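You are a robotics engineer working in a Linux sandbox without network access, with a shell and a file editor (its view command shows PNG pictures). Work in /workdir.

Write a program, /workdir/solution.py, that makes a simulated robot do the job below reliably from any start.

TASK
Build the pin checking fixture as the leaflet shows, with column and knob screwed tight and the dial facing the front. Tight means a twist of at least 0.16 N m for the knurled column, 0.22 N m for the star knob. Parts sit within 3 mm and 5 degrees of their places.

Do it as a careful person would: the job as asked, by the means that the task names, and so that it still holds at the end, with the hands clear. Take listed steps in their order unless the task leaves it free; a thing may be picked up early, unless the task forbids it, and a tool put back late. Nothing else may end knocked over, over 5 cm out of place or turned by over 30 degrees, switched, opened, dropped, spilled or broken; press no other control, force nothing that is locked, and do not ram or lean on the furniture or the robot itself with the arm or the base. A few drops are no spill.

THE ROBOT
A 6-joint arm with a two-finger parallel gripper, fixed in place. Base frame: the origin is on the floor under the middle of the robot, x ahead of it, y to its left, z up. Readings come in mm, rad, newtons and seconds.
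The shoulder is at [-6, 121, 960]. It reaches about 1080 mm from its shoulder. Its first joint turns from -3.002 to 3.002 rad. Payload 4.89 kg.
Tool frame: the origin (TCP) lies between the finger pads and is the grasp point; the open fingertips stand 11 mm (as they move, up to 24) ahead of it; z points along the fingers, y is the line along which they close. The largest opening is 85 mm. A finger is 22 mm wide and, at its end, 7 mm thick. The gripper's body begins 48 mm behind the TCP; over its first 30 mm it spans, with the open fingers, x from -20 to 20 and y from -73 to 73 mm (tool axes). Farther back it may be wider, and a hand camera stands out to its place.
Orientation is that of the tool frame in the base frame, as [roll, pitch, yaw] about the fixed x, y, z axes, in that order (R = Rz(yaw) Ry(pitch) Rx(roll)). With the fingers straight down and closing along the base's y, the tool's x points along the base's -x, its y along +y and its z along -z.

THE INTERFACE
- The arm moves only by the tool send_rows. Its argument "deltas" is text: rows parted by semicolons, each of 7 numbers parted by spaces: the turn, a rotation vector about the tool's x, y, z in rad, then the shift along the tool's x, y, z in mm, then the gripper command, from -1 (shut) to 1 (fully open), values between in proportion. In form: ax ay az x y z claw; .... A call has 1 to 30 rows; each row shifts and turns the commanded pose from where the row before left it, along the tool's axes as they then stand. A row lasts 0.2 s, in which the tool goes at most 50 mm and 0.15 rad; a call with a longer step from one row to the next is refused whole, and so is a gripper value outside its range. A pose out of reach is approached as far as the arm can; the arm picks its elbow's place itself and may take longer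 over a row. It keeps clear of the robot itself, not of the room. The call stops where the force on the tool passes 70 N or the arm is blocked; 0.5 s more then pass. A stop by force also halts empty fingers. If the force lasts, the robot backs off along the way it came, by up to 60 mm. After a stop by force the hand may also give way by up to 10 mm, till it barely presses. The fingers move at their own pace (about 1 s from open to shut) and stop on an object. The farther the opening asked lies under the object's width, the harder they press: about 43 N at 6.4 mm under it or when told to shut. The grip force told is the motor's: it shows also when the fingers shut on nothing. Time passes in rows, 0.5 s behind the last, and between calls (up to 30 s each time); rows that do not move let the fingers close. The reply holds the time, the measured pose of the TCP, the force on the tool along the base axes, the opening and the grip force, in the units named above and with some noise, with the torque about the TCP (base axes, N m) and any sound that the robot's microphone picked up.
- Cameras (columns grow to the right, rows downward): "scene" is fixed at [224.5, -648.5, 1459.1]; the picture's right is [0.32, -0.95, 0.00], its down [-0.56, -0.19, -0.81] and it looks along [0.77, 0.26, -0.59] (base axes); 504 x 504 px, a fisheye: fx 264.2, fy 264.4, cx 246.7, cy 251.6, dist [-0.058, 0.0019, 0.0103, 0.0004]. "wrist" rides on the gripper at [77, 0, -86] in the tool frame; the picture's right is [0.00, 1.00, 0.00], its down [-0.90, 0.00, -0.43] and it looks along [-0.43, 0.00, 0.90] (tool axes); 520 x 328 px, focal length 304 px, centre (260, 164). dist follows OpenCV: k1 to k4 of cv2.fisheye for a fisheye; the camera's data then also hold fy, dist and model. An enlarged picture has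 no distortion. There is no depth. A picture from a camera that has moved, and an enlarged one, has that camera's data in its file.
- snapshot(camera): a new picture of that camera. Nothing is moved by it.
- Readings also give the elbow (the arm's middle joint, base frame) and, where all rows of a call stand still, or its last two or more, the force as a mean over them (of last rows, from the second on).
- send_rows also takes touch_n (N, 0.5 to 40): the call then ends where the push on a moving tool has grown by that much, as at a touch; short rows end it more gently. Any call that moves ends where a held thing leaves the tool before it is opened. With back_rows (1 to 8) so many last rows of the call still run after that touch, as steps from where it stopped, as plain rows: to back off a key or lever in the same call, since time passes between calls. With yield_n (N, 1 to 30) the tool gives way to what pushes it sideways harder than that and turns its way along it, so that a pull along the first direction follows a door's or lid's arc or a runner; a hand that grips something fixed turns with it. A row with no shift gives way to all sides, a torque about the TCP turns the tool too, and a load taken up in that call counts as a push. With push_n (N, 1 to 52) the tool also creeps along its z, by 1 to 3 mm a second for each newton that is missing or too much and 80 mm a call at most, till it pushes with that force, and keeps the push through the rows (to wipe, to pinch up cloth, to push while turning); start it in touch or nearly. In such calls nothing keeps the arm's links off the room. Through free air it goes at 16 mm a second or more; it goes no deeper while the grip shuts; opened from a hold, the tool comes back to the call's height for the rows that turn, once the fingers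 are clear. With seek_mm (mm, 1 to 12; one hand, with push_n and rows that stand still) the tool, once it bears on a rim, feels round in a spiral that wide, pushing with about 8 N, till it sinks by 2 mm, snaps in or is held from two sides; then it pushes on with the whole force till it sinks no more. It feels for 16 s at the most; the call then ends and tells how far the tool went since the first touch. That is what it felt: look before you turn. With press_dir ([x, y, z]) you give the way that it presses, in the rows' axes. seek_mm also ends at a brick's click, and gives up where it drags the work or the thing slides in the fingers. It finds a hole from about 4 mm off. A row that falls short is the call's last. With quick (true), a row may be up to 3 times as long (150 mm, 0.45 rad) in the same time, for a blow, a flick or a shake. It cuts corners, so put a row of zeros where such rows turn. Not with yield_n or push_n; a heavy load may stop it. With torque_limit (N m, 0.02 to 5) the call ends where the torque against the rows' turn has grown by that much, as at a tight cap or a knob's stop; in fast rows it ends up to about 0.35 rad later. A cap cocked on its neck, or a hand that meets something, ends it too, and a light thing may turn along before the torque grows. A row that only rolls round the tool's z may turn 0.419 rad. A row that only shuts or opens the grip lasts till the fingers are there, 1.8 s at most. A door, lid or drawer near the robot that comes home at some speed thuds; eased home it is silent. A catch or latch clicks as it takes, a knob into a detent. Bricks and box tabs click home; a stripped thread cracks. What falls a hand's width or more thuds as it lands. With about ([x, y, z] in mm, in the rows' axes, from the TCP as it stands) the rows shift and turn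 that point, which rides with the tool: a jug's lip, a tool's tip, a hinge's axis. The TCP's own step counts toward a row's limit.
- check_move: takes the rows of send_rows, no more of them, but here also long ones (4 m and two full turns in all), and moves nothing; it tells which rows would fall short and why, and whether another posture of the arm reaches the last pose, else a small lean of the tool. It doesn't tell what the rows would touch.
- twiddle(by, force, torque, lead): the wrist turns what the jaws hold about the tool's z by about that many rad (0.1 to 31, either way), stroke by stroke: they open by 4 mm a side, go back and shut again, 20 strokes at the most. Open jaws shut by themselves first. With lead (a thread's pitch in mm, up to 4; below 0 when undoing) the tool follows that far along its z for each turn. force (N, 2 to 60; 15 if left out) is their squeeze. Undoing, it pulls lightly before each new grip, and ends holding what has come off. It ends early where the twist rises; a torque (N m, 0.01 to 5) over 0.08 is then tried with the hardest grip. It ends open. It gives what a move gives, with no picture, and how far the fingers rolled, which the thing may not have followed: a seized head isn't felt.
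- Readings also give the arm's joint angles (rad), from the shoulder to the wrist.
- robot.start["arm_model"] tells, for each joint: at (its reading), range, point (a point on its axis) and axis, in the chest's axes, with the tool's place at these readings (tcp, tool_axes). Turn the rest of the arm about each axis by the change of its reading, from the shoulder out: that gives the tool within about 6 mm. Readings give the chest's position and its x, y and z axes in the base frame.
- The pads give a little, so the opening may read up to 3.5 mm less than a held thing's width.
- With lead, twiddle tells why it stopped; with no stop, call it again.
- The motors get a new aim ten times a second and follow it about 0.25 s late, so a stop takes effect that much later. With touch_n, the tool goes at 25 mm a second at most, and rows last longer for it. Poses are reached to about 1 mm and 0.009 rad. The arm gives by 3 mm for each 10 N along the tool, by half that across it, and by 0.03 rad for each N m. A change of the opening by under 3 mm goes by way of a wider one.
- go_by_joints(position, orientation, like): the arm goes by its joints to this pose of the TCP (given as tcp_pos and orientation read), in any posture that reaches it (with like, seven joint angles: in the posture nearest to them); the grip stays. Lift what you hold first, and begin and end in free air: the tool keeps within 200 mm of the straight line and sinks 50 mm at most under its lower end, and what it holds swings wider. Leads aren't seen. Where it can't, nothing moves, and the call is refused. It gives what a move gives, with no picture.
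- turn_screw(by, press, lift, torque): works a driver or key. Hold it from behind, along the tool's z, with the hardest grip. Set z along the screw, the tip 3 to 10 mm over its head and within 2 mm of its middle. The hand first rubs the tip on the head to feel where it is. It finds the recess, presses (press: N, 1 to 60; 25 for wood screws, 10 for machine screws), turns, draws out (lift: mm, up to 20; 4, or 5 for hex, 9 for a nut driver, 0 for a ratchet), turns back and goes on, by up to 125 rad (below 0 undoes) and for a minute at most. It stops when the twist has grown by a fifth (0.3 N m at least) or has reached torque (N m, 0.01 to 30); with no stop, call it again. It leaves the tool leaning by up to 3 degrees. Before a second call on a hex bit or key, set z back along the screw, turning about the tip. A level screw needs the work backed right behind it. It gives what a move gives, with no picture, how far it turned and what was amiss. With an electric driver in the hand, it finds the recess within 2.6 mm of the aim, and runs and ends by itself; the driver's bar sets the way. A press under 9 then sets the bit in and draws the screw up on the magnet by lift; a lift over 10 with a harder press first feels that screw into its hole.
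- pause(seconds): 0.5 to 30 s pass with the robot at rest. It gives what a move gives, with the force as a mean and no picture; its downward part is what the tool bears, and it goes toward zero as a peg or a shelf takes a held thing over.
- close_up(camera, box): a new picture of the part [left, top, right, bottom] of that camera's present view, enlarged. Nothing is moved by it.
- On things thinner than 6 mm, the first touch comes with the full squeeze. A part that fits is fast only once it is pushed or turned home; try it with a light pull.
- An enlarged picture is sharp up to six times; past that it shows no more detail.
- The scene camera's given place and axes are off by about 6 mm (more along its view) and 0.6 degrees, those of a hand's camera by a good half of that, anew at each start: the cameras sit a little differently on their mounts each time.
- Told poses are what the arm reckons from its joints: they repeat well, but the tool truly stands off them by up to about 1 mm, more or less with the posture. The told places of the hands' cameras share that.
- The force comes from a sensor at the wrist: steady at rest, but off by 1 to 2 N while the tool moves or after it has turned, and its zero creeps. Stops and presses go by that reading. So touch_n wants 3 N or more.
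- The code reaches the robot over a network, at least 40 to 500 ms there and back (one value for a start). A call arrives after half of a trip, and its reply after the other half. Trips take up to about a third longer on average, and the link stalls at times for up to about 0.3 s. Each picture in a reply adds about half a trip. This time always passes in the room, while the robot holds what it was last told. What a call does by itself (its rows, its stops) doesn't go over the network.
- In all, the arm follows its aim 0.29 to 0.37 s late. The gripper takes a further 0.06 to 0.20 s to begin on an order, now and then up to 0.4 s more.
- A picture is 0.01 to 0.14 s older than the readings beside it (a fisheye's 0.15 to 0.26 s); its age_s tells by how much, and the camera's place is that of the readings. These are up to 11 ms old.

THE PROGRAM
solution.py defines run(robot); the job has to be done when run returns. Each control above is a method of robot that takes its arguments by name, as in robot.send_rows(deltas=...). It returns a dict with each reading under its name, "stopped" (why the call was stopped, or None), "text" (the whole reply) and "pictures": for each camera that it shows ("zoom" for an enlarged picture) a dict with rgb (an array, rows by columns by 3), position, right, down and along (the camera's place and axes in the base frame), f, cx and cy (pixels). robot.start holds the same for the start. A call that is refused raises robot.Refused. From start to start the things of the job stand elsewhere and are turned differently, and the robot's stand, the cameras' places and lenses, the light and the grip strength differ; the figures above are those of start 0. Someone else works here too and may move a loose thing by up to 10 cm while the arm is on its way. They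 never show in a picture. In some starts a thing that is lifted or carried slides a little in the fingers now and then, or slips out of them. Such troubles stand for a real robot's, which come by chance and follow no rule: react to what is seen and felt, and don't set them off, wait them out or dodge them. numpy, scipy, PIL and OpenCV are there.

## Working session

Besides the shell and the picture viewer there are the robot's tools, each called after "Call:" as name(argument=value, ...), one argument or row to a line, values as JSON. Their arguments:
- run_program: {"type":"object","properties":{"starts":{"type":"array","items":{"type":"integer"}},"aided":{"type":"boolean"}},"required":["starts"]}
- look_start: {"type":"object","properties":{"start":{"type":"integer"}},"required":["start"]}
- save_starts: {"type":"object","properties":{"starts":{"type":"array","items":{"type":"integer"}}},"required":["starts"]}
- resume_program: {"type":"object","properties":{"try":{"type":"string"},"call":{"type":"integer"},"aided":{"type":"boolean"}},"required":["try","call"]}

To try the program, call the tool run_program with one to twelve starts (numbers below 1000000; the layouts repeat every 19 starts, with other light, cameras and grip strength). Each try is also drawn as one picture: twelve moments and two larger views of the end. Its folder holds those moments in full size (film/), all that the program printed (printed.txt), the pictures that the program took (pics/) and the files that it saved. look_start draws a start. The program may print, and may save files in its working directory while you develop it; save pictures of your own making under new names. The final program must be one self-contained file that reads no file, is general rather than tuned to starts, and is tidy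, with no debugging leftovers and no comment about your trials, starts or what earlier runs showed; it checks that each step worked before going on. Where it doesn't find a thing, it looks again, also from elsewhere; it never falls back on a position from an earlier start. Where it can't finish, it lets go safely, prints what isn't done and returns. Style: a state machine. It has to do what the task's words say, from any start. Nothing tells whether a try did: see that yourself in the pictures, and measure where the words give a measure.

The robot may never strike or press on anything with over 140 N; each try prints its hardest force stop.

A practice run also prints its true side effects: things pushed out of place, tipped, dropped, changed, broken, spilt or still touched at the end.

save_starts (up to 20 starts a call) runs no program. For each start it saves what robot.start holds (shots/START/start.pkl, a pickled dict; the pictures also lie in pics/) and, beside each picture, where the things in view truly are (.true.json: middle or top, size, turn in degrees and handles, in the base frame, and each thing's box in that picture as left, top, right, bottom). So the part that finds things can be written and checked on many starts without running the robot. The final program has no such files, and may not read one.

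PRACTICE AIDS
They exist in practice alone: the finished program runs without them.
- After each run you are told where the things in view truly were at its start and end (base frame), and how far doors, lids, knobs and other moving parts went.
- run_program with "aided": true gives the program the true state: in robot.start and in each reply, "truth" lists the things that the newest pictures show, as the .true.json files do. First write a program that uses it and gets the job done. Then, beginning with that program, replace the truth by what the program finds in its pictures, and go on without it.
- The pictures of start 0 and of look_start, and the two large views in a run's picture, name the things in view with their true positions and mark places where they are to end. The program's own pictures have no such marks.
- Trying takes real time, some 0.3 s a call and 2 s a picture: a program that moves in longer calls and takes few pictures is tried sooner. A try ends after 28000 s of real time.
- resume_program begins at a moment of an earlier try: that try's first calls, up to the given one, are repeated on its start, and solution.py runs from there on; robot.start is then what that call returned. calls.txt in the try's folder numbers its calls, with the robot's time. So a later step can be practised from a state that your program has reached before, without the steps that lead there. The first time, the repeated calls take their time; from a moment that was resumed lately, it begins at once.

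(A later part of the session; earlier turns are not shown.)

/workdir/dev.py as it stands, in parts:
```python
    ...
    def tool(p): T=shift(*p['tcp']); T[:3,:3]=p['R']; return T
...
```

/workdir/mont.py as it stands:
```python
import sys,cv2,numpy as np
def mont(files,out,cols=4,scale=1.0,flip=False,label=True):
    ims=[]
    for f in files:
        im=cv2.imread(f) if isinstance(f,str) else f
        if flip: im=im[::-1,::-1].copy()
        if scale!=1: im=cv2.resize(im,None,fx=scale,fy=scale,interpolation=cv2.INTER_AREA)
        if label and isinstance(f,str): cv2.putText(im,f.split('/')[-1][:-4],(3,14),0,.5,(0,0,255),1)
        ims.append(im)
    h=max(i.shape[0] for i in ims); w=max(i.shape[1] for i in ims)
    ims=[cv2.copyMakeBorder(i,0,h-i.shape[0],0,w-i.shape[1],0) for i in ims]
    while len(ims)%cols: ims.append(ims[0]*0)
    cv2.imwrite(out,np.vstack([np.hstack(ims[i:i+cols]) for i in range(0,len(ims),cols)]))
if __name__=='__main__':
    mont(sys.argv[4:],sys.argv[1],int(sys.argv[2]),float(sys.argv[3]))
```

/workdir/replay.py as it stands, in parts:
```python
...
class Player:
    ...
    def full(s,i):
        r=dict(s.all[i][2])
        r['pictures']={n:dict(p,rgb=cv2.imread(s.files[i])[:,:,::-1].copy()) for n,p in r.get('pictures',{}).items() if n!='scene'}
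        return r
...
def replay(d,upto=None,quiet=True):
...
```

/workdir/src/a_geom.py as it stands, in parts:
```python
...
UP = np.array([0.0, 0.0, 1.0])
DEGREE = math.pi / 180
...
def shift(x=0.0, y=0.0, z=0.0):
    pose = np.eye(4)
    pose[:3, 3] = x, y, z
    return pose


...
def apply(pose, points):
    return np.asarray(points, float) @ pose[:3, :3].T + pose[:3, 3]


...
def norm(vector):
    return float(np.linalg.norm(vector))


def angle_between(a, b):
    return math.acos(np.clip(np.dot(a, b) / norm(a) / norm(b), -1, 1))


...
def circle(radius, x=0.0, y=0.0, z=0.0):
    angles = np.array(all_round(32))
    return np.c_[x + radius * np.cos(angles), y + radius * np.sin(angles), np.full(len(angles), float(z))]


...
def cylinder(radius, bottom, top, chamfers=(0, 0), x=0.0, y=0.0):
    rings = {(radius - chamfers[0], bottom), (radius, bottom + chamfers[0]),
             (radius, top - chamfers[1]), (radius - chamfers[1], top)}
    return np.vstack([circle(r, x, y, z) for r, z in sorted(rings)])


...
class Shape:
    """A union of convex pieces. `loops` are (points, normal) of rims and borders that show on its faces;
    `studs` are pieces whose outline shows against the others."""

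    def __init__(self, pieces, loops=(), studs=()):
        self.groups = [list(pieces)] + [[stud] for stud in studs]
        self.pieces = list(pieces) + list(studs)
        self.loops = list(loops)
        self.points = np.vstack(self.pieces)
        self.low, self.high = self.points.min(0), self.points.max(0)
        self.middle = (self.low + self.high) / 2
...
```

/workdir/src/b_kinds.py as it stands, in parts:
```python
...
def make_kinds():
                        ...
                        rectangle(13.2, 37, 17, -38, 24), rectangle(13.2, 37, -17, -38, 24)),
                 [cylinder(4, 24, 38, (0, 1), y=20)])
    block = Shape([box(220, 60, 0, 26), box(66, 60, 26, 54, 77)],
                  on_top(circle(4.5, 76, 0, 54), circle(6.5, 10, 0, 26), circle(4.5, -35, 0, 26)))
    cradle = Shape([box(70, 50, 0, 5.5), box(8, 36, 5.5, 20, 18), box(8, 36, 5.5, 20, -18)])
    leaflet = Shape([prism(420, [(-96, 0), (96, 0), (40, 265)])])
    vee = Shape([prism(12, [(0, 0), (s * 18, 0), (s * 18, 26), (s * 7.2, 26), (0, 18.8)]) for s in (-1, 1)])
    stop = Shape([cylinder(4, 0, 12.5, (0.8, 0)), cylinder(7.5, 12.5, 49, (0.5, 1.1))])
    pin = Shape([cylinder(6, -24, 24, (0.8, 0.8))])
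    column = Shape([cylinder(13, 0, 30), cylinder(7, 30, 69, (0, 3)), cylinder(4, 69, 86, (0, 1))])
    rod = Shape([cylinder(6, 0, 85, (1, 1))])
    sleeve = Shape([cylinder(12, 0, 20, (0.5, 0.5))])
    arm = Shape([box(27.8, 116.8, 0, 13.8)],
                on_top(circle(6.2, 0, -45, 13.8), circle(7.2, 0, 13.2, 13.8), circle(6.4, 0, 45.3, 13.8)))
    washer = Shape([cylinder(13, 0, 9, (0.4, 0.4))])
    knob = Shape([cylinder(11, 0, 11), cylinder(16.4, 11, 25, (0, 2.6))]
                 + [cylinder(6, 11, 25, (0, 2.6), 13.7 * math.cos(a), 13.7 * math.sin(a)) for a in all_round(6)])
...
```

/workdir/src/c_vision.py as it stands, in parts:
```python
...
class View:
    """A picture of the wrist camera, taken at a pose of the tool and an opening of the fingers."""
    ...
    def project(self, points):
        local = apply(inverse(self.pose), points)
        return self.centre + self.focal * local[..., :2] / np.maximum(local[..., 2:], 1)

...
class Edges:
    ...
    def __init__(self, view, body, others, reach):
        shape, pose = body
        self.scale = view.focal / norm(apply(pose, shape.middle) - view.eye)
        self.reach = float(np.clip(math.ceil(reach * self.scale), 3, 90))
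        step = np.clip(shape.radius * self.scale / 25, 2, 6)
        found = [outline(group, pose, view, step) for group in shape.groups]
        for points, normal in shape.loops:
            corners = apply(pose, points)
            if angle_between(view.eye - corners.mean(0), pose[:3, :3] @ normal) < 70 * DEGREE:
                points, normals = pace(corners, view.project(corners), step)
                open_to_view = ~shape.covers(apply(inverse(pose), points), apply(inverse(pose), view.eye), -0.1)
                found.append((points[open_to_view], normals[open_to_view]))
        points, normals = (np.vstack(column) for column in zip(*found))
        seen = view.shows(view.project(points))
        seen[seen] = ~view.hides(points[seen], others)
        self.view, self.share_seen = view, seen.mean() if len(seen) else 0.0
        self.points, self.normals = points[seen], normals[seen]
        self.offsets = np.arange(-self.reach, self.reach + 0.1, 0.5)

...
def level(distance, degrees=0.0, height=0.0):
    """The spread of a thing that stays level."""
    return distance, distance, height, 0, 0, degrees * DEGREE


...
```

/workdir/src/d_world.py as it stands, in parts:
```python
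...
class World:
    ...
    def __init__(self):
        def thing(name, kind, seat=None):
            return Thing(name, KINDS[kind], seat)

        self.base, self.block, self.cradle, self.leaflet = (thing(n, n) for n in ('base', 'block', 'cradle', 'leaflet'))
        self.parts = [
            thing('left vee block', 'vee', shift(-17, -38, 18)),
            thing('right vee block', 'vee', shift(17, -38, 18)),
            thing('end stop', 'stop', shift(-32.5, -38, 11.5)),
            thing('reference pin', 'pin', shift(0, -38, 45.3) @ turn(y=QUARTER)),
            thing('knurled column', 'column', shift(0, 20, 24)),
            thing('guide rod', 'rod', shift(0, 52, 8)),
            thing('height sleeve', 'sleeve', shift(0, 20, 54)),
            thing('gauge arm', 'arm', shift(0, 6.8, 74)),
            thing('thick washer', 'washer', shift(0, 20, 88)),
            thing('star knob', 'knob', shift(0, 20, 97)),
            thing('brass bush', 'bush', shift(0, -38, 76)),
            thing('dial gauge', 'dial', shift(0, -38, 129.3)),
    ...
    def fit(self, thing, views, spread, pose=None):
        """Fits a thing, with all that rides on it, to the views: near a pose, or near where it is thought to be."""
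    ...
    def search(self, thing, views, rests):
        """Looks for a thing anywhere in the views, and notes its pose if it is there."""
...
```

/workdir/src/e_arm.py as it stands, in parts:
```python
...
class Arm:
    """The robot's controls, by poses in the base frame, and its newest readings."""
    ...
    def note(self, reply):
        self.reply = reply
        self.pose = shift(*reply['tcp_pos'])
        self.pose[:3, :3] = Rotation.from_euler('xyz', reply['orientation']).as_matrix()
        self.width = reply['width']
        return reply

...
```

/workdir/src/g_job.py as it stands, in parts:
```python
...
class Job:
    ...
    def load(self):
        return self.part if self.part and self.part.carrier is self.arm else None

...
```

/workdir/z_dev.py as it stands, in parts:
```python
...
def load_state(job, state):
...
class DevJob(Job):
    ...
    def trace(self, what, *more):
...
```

View /workdir/pics/d.png

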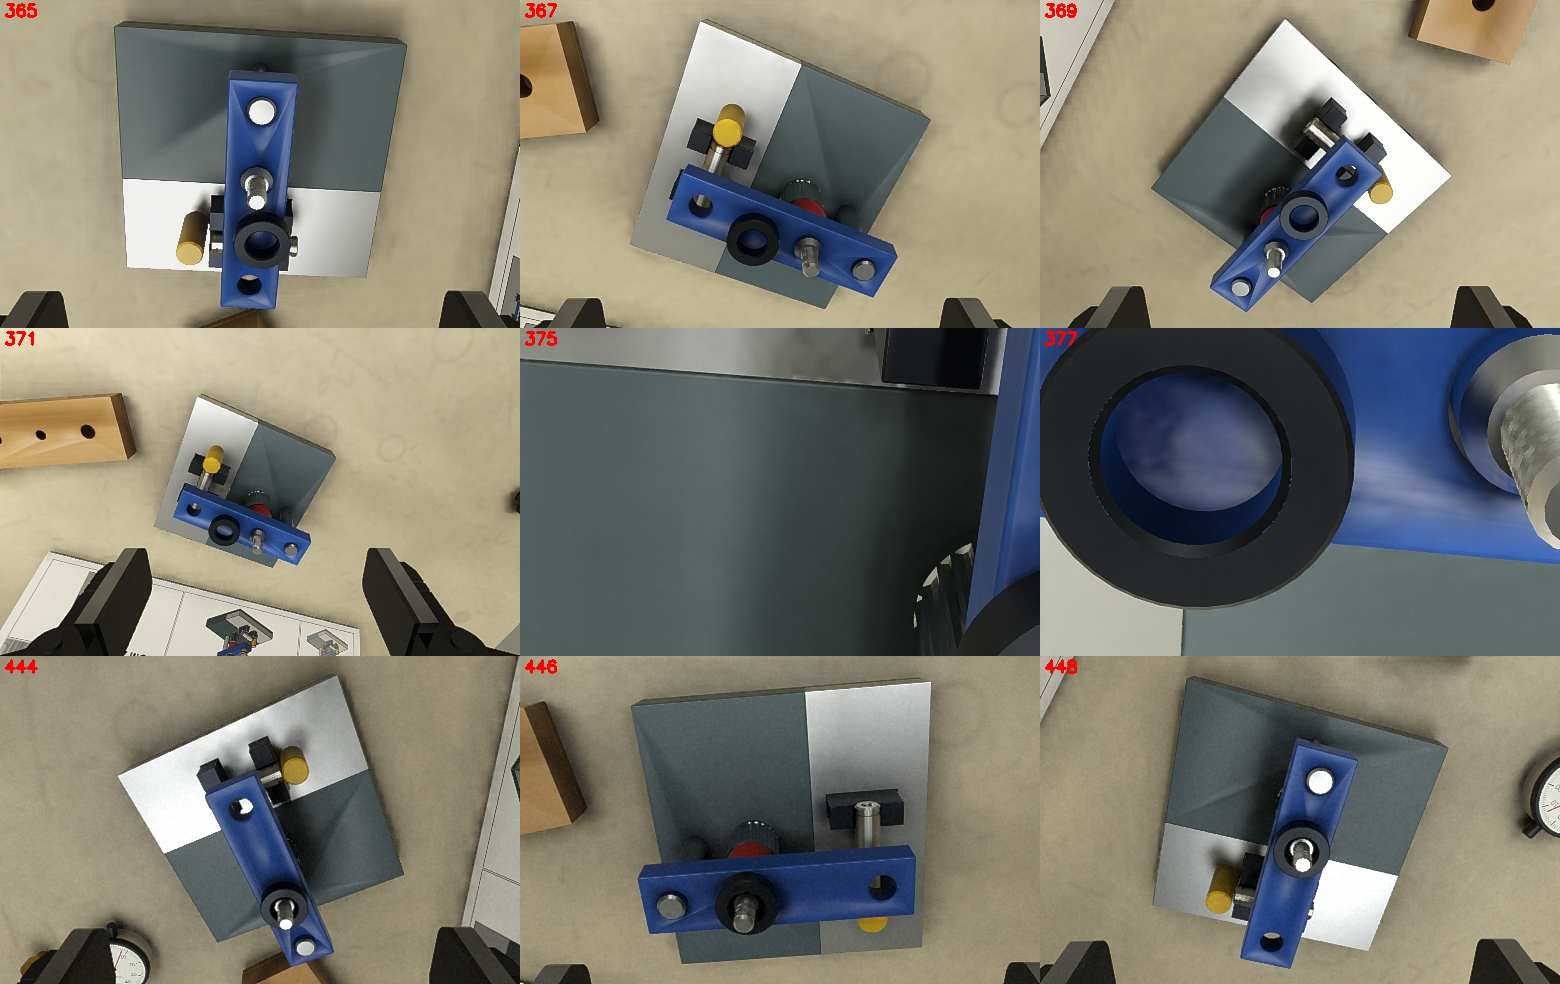

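```bash
cd /workdir; cat dev.py; cat > dbg13.py <<'E'
from replay import *
Arm.miss=lambda s,g:0
job=replay('runs/026_start7',136)
w=job.world; pin=w.named['reference pin']
vs={v.call:v for v in job.taken}
print([v.call for v in job.taken][-8:])
out=[]
# rectified strips along the pin's top, by believed pose
for c in (123,125,129,135):
    if c not in vs: continue
    v=vs[c]
    pose = pin.last_rest if c<129 else v.tool@pin.place
    up=pose[:3,:3].T@(v.eye-pose[:3,3]); up[2]=0; up/=norm(up); side=np.cross([0,0,1],up)
    z,a=np.meshgrid(np.arange(-32,32,0.05),np.arange(-1.2,1.2,0.012))
    P=6*np.cos(a)[...,None]*up+6*np.sin(a)[...,None]*side+z[...,None]*[0,0,1]
    px=v.project(apply(pose,P)).astype(np.float32)
    im=cv2.remap(v.image,px,None,cv2.INTER_LINEAR).clip(0,255).astype(np.uint8)[:,:,::-1].copy()
    for zz in range(-30,31): cv2.line(im,(int((zz+32)*20),0),(int((zz+32)*20),20 if zz%6==0 else 8),(0,0,255),1)
    out.append(im)
cv2.imwrite('pics/d.png',np.vstack(out))
E
OMP_NUM_THREADS=1 python dbg13.py
```

```text
import glob,pickle,time,sys,os
for f in sorted(glob.glob('/workdir/src/[a-y]_*.py'))+['/workdir/z_dev.py']: exec(compile(open(f).read(),f,'exec'))
from mont import mont
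cv2.setNumThreads(1)
np.set_printoptions(precision=2,suppress=True,linewidth=170)
def sv(s): return pickle.load(open(f'/workdir/runs/{"007" if s<10 else "008"}_start{s}/survey.pkl','rb'))
def draw(v,bodies,im=None,col=(0,255,0),others=()):
    im=v.image[:,:,::-1].astype(np.uint8).copy() if im is None else im
    for e in edges_of(bodies,[v],list(others),0):
        for a in np.round(v.project(e.points)).astype(int): im[a[1],a[0]]=col
    return im
def old_survey(s):
    pics=sv(s)
    def tool(p): T=shift(*p['tcp']); T[:3,:3]=p['R']; return T
    cam=Camera(pics[0],tool(pics[0])); views=[View(cam,p,tool(p),85) for p in pics]; cam.learn_tint(views)
    return views,list({(t['name'],tuple(t['centre'])):t for p in pics for t in p['truth']}.values())
[118, 120, 122, 124, 129, 133, 135, 136]
```

View /workdir/pics/d.png

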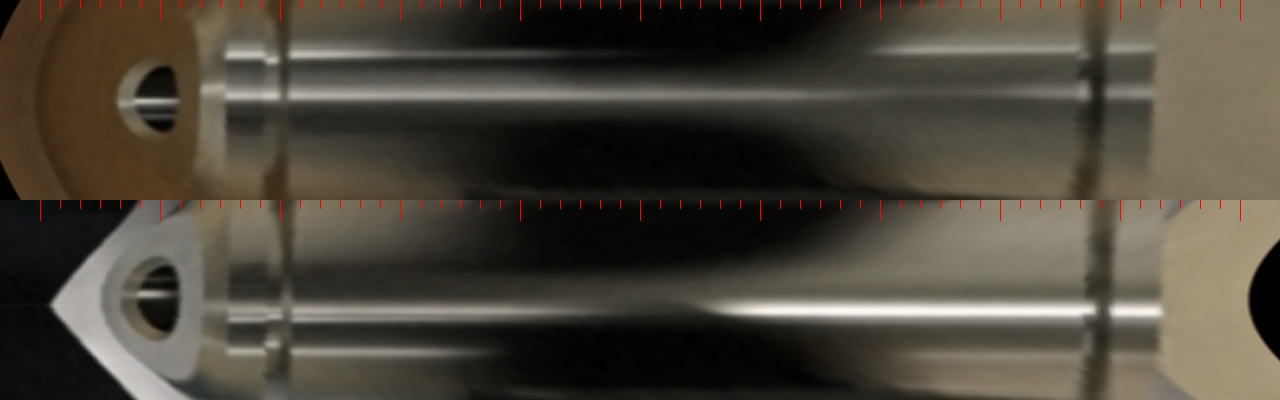

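```bash
cd /workdir; python - <<'E'
import re
def sub(f,a,b,n=1):
    s=open(f).read(); assert s.count(a)>=1,(f,a); assert n!=1 or s.count(a)==1,(f,a,s.count(a)); open(f,'w').write(s.replace(a,b))
open('ed.py','w').write('''def sub(f,a,b):
    f='/workdir/'+(f if '.' in f else 'src/'+[x for x in __import__("os").listdir("/workdir/src") if x.startswith(f+"_")][0])
    s=open(f).read(); assert s.count(a)==1,(f,a,s.count(a)); open(f,'w').write(s.replace(a,b))
def between(f,a,b,new):
    """replaces from the start of a up to (not including) b"""
    f='/workdir/'+(f if '.' in f else 'src/'+[x for x in __import__("os").listdir("/workdir/src") if x.startswith(f+"_")][0])
    s=open(f).read(); assert s.count(a)==1,(f,a,s.count(a)); i=s.index(a); j=s.index(b,i+1) if b else len(s); open(f,'w').write(s[:i]+new+s[j:])
''')
from ed import sub
sub('b',"    pin = Shape([cylinder(6, -24, 24, (0.8, 0.8))])","""    pin = Shape([cylinder(6, -24, 24, (0.8, 0.8))],
                [(circle(6, z=s * z), None) for s in (-1, 1) for z in (20, 21.1)]
                + [(circle(2.2, z=s * 24), s * UP) for s in (-1, 1)])""")
sub('c',"            if angle_between(view.eye - corners.mean(0), pose[:3, :3] @ normal) < 70 * DEGREE:","            if normal is None or angle_between(view.eye - corners.mean(0), pose[:3, :3] @ normal) < 70 * DEGREE:")
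sub('a','''`loops` are (points, normal) of rims and borders that show on its faces;
    `studs` are pieces whose outline shows against the others."""''','''`loops` are (points, normal) of rims and borders that show on its faces, or
    with no normal, of grooves round it; `studs` are pieces whose outline shows against the others."""''')
E
cat > t_pin.py <<'E'
"""pin: aim fit vs truth, from the recorded pictures"""
from replay import *
import re
Arm.miss=lambda s,g:0
import io,contextlib
for run in sys.argv[1:]:
    d='runs/'+run; P=Player(d); L=P.all; states=pickle.load(open(d+'/states.pkl','rb'))
    txt=open(d+'/trace.txt').read()
    c0=int(re.search(r'>> aim reference pin call (\d+)',txt).group(1))
    job=DevJob(P); load_state(job,states[max(k for k in states if k<=c0)])
    def view(c):
        j=max(i for i in range(c) if 'tcp_pos' in L[i][2]); job.arm.note(L[j][2])
        return View(job.camera,list(P.full(c)['pictures'].values())[0],job.arm.pose,job.arm.width)
    cs=[c for c in P.files if c>c0][:2]; views=[view(c) for c in cs]
    pin=job.world.named['reference pin']; t=[t for t in L[cs[1]-1][2]['truth'] if t['name']=='reference pin'][0]
    ax=pin.pose[:3,2]; res=[]
    for off in (-3,-1.5,0,1.5,3):
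        f=job.world.fit(pin,views,level(4,6,1.5),pin.pose@shift(z=off)); res.append('%.1f/%.2f'%((f.pose[:3,3]-t['centre'])@ax,f.support))
    print(run,'cradle-based %.1f'%((pin.middle-t['centre'])@ax),res)
E
OMP_NUM_THREADS=1 python t_pin.py 026_start{0,1,2,4,5,7}
```

```text
026_start0 cradle-based 0.9 ['0.6/0.84', '0.6/0.83', '0.5/0.85', '0.6/0.84', '0.4/0.83']
026_start1 cradle-based 0.5 ['0.1/0.90', '0.1/0.90', '0.1/0.90', '0.1/0.90', '1.0/0.75']
026_start2 cradle-based -1.5 ['-4.3/0.67', '-1.1/0.85', '-1.2/0.89', '-0.4/0.71', '-1.2/0.89']
026_start4 cradle-based -0.1 ['-0.4/0.89', '-0.3/0.89', '-0.3/0.89', '-0.3/0.89', '-0.4/0.90']
026_start5 cradle-based 0.8 ['0.4/0.87', '0.3/0.88', '0.4/0.88', '0.3/0.88', '0.2/0.88']
026_start7 cradle-based -0.3 ['-0.4/0.88', '-0.4/0.89', '-0.3/0.88', '-0.4/0.88', '-0.3/0.88']
```

```bash
cd /workdir; ls shots | head -30; ls shots/0 shots/0/pics; python - <<'E'
import json,glob
f=glob.glob('shots/0/pics/*scene.true.json')[0]
d=json.load(open(f))
for t in (d if isinstance(d,list) else d.get('things',d)): print(str(t)[:200])
E
python - <<'E'
import pickle
L=pickle.load(open('/workdir/runs/018_start6/log.pkl','rb'))
last={}
for l in L:
    for t in l[2].get('truth') or []: last[t['name']]=t
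for t in last.values(): print(t)
E
```

```text
0
1
10
11
12
13
14
15
16
17
18
2
3
4
5
6
7
8
9
shots/0:
pics
start.pkl

shots/0/pics:
000_scene.json
000_scene.png
000_scene.true.json
000_wrist.json
000_wrist.png
000_wrist.true.json
{'name': 'fixture base', 'centre': [707.0, 178.0, 759.0], 'size': [150.0, 144.0, 38.0], 'yaw': -88.0, 'tilt': 0, 'foot_top_z': [740.0, 778.0], 'box': [80, 266, 125, 302]}
{'name': 'vee block', 'centre': [643.0, 293.0, 753.0], 'size': [12.0, 36.0, 26.0], 'yaw': -108.0, 'tilt': 0, 'foot_top_z': [740.0, 766.0], 'box': [74, 280, 83, 289]}
{'name': 'reference pin', 'centre': [522.0, 421.0, 763.0], 'size': [12.0, 12.0, 48.0], 'yaw': 13.0, 'tilt': 90, 'foot_top_z': [757.0, 770.0]}
{'name': 'guide rod', 'centre': [716.0, 40.0, 788.0], 'size': [12.0, 12.0, 85.0], 'yaw': -81.0, 'tilt': 0, 'foot_top_z': [746.0, 831.0], 'box': [118, 275, 126, 290]}
{'name': 'height sleeve', 'centre': [612.0, 345.0, 750.0], 'size': [24.0, 24.0, 20.0], 'yaw': -26.0, 'tilt': 0, 'foot_top_z': [740.0, 760.0], 'box': [66, 282, 71, 289]}
{'name': 'gauge arm', 'centre': [506.0, -152.0, 747.0], 'size': [28.0, 117.0, 14.0], 'yaw': 65.0, 'tilt': 0, 'foot_top_z': [740.0, 754.0], 'box': [113, 332, 150, 363]}
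{'name': 'dial gauge', 'centre': [626.0, -115.0, 750.0], 'size': [56.0, 20.0, 114.0], 'yaw': 160.0, 'tilt': 90, 'foot_top_z': [740.0, 760.0], 'box': [133, 310, 153, 330]}
{'name': 'knurled column', 'centre': [765.0, 332.0, 783.0], 'size': [26.0, 26.0, 86.0], 'yaw': 46.0, 'tilt': 0, 'foot_top_z': [740.0, 826.0], 'box': [84, 254, 93, 270]}
{'name': 'star knob', 'centre': [661.0, 556.0, 752.0], 'size': [39.0, 34.0, 25.0], 'yaw': 60.0, 'tilt': 0, 'foot_top_z': [740.0, 765.0], 'box': [51, 264, 57, 272]}
{'name': 'pin cradle', 'centre': [522.0, 421.0, 750.0], 'size': [70.0, 50.0, 20.0], 'yaw': -77.0, 'tilt': 0, 'foot_top_z': [740.0, 760.0], 'box': [42, 288, 57, 300]}
{'name': 'fixture base', 'centre': [594.0, 110.0, 759.0], 'size': [150.0, 144.0, 38.0], 'yaw': -90.0, 'tilt': 0, 'foot_top_z': [740.0, 778.0]}
{'name': 'vee block', 'centre': [556.0, 127.0, 771.0], 'size': [12.0, 36.0, 26.0], 'yaw': 90.0, 'tilt': 0, 'foot_top_z': [758.0, 784.0]}
{'name': 'reference pin', 'centre': [556.0, 111.0, 785.0], 'size': [12.0, 12.0, 48.0], 'yaw': 180.0, 'tilt': 90, 'foot_top_z': [779.0, 792.0]}
{'name': 'end stop', 'centre': [556.0, 143.0, 776.0], 'size': [15.0, 15.0, 49.0], 'yaw': 66.0, 'tilt': 0, 'foot_top_z': [751.0, 800.0]}
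{'name': 'guide rod', 'centre': [646.0, 110.0, 790.0], 'size': [12.0, 12.0, 85.0], 'yaw': 0.0, 'tilt': 0, 'foot_top_z': [748.0, 833.0]}
{'name': 'height sleeve', 'centre': [614.0, 110.0, 804.0], 'size': [24.0, 24.0, 20.0], 'yaw': 114.0, 'tilt': 0, 'foot_top_z': [794.0, 814.0]}
{'name': 'gauge arm', 'centre': [601.0, 110.0, 821.0], 'size': [28.0, 117.0, 14.0], 'yaw': -89.0, 'tilt': 0, 'foot_top_z': [814.0, 828.0]}
{'name': 'thick washer', 'centre': [614.0, 110.0, 833.0], 'size': [26.0, 26.0, 9.0], 'yaw': -97.0, 'tilt': 0, 'foot_top_z': [828.0, 837.0]}
{'name': 'brass bush', 'centre': [556.0, 109.0, 826.0], 'size': [20.0, 20.0, 22.0], 'yaw': 110.0, 'tilt': 0, 'foot_top_z': [815.0, 837.0]}
{'name': 'dial gauge', 'centre': [556.0, 109.0, 848.0], 'size': [56.0, 20.0, 114.0], 'yaw': -91.0, 'tilt': 0, 'foot_top_z': [792.0, 905.0]}
{'name': 'knurled column', 'centre': [614.0, 110.0, 808.0], 'size': [26.0, 26.0, 86.0], 'yaw': -88.0, 'tilt': 0, 'foot_top_z': [764.0, 851.0]}
{'name': 'star knob', 'centre': [614.0, 110.0, 850.0], 'size': [39.0, 34.0, 25.0], 'yaw': -71.0, 'tilt': 0, 'foot_top_z': [837.0, 862.0]}
{'name': 'pin cradle', 'centre': [525.0, 377.0, 750.0], 'size': [70.0, 50.0, 20.0], 'yaw': -108.0, 'tilt': 0, 'foot_top_z': [740.0, 760.0]}
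{'name': 'leaflet', 'centre': [892.0, 15.0, 873.0], 'size': [420.0, 193.0, 265.0], 'yaw': -91.0, 'tilt': 0, 'foot_top_z': [740.0, 1005.0]}
{'name': 'parts block', 'centre': [636.0, -138.0, 767.0], 'size': [220.0, 60.0, 54.0], 'yaw': -93.0, 'tilt': 0, 'foot_top_z': [740.0, 794.0]}
{'name': 'blue plug', 'centre': [625.0, -377.0, 747.0], 'size': [14.0, 14.0, 70.0], 'yaw': -90.0, 'tilt': 90, 'foot_top_z': [740.0, 754.0]}
{'name': 'blue lead', 'centre': [486.0, -445.0, 743.0], 'corners': [[427.0, -394.0, 742.0], [431.0, -499.0, 742.0], [592.0, -513.0, 747.0], [592.0, -377.0, 747.0]], 'top_z': 747.0}
{'name': 'stock tub', 'centre': [960.0, -310.0, 770.0], 'size': [100.0, 130.0, 60.0], 'yaw': -88.0, 'tilt': 0, 'foot_top_z': [740.0, 800.0]}
{'name': 'diameter gauge head', 'centre': [755.0, -465.0, 788.0], 'size': [76.0, 90.0, 96.0], 'yaw': -90.0, 'tilt': 0, 'foot_top_z': [740.0, 836.0]}
```

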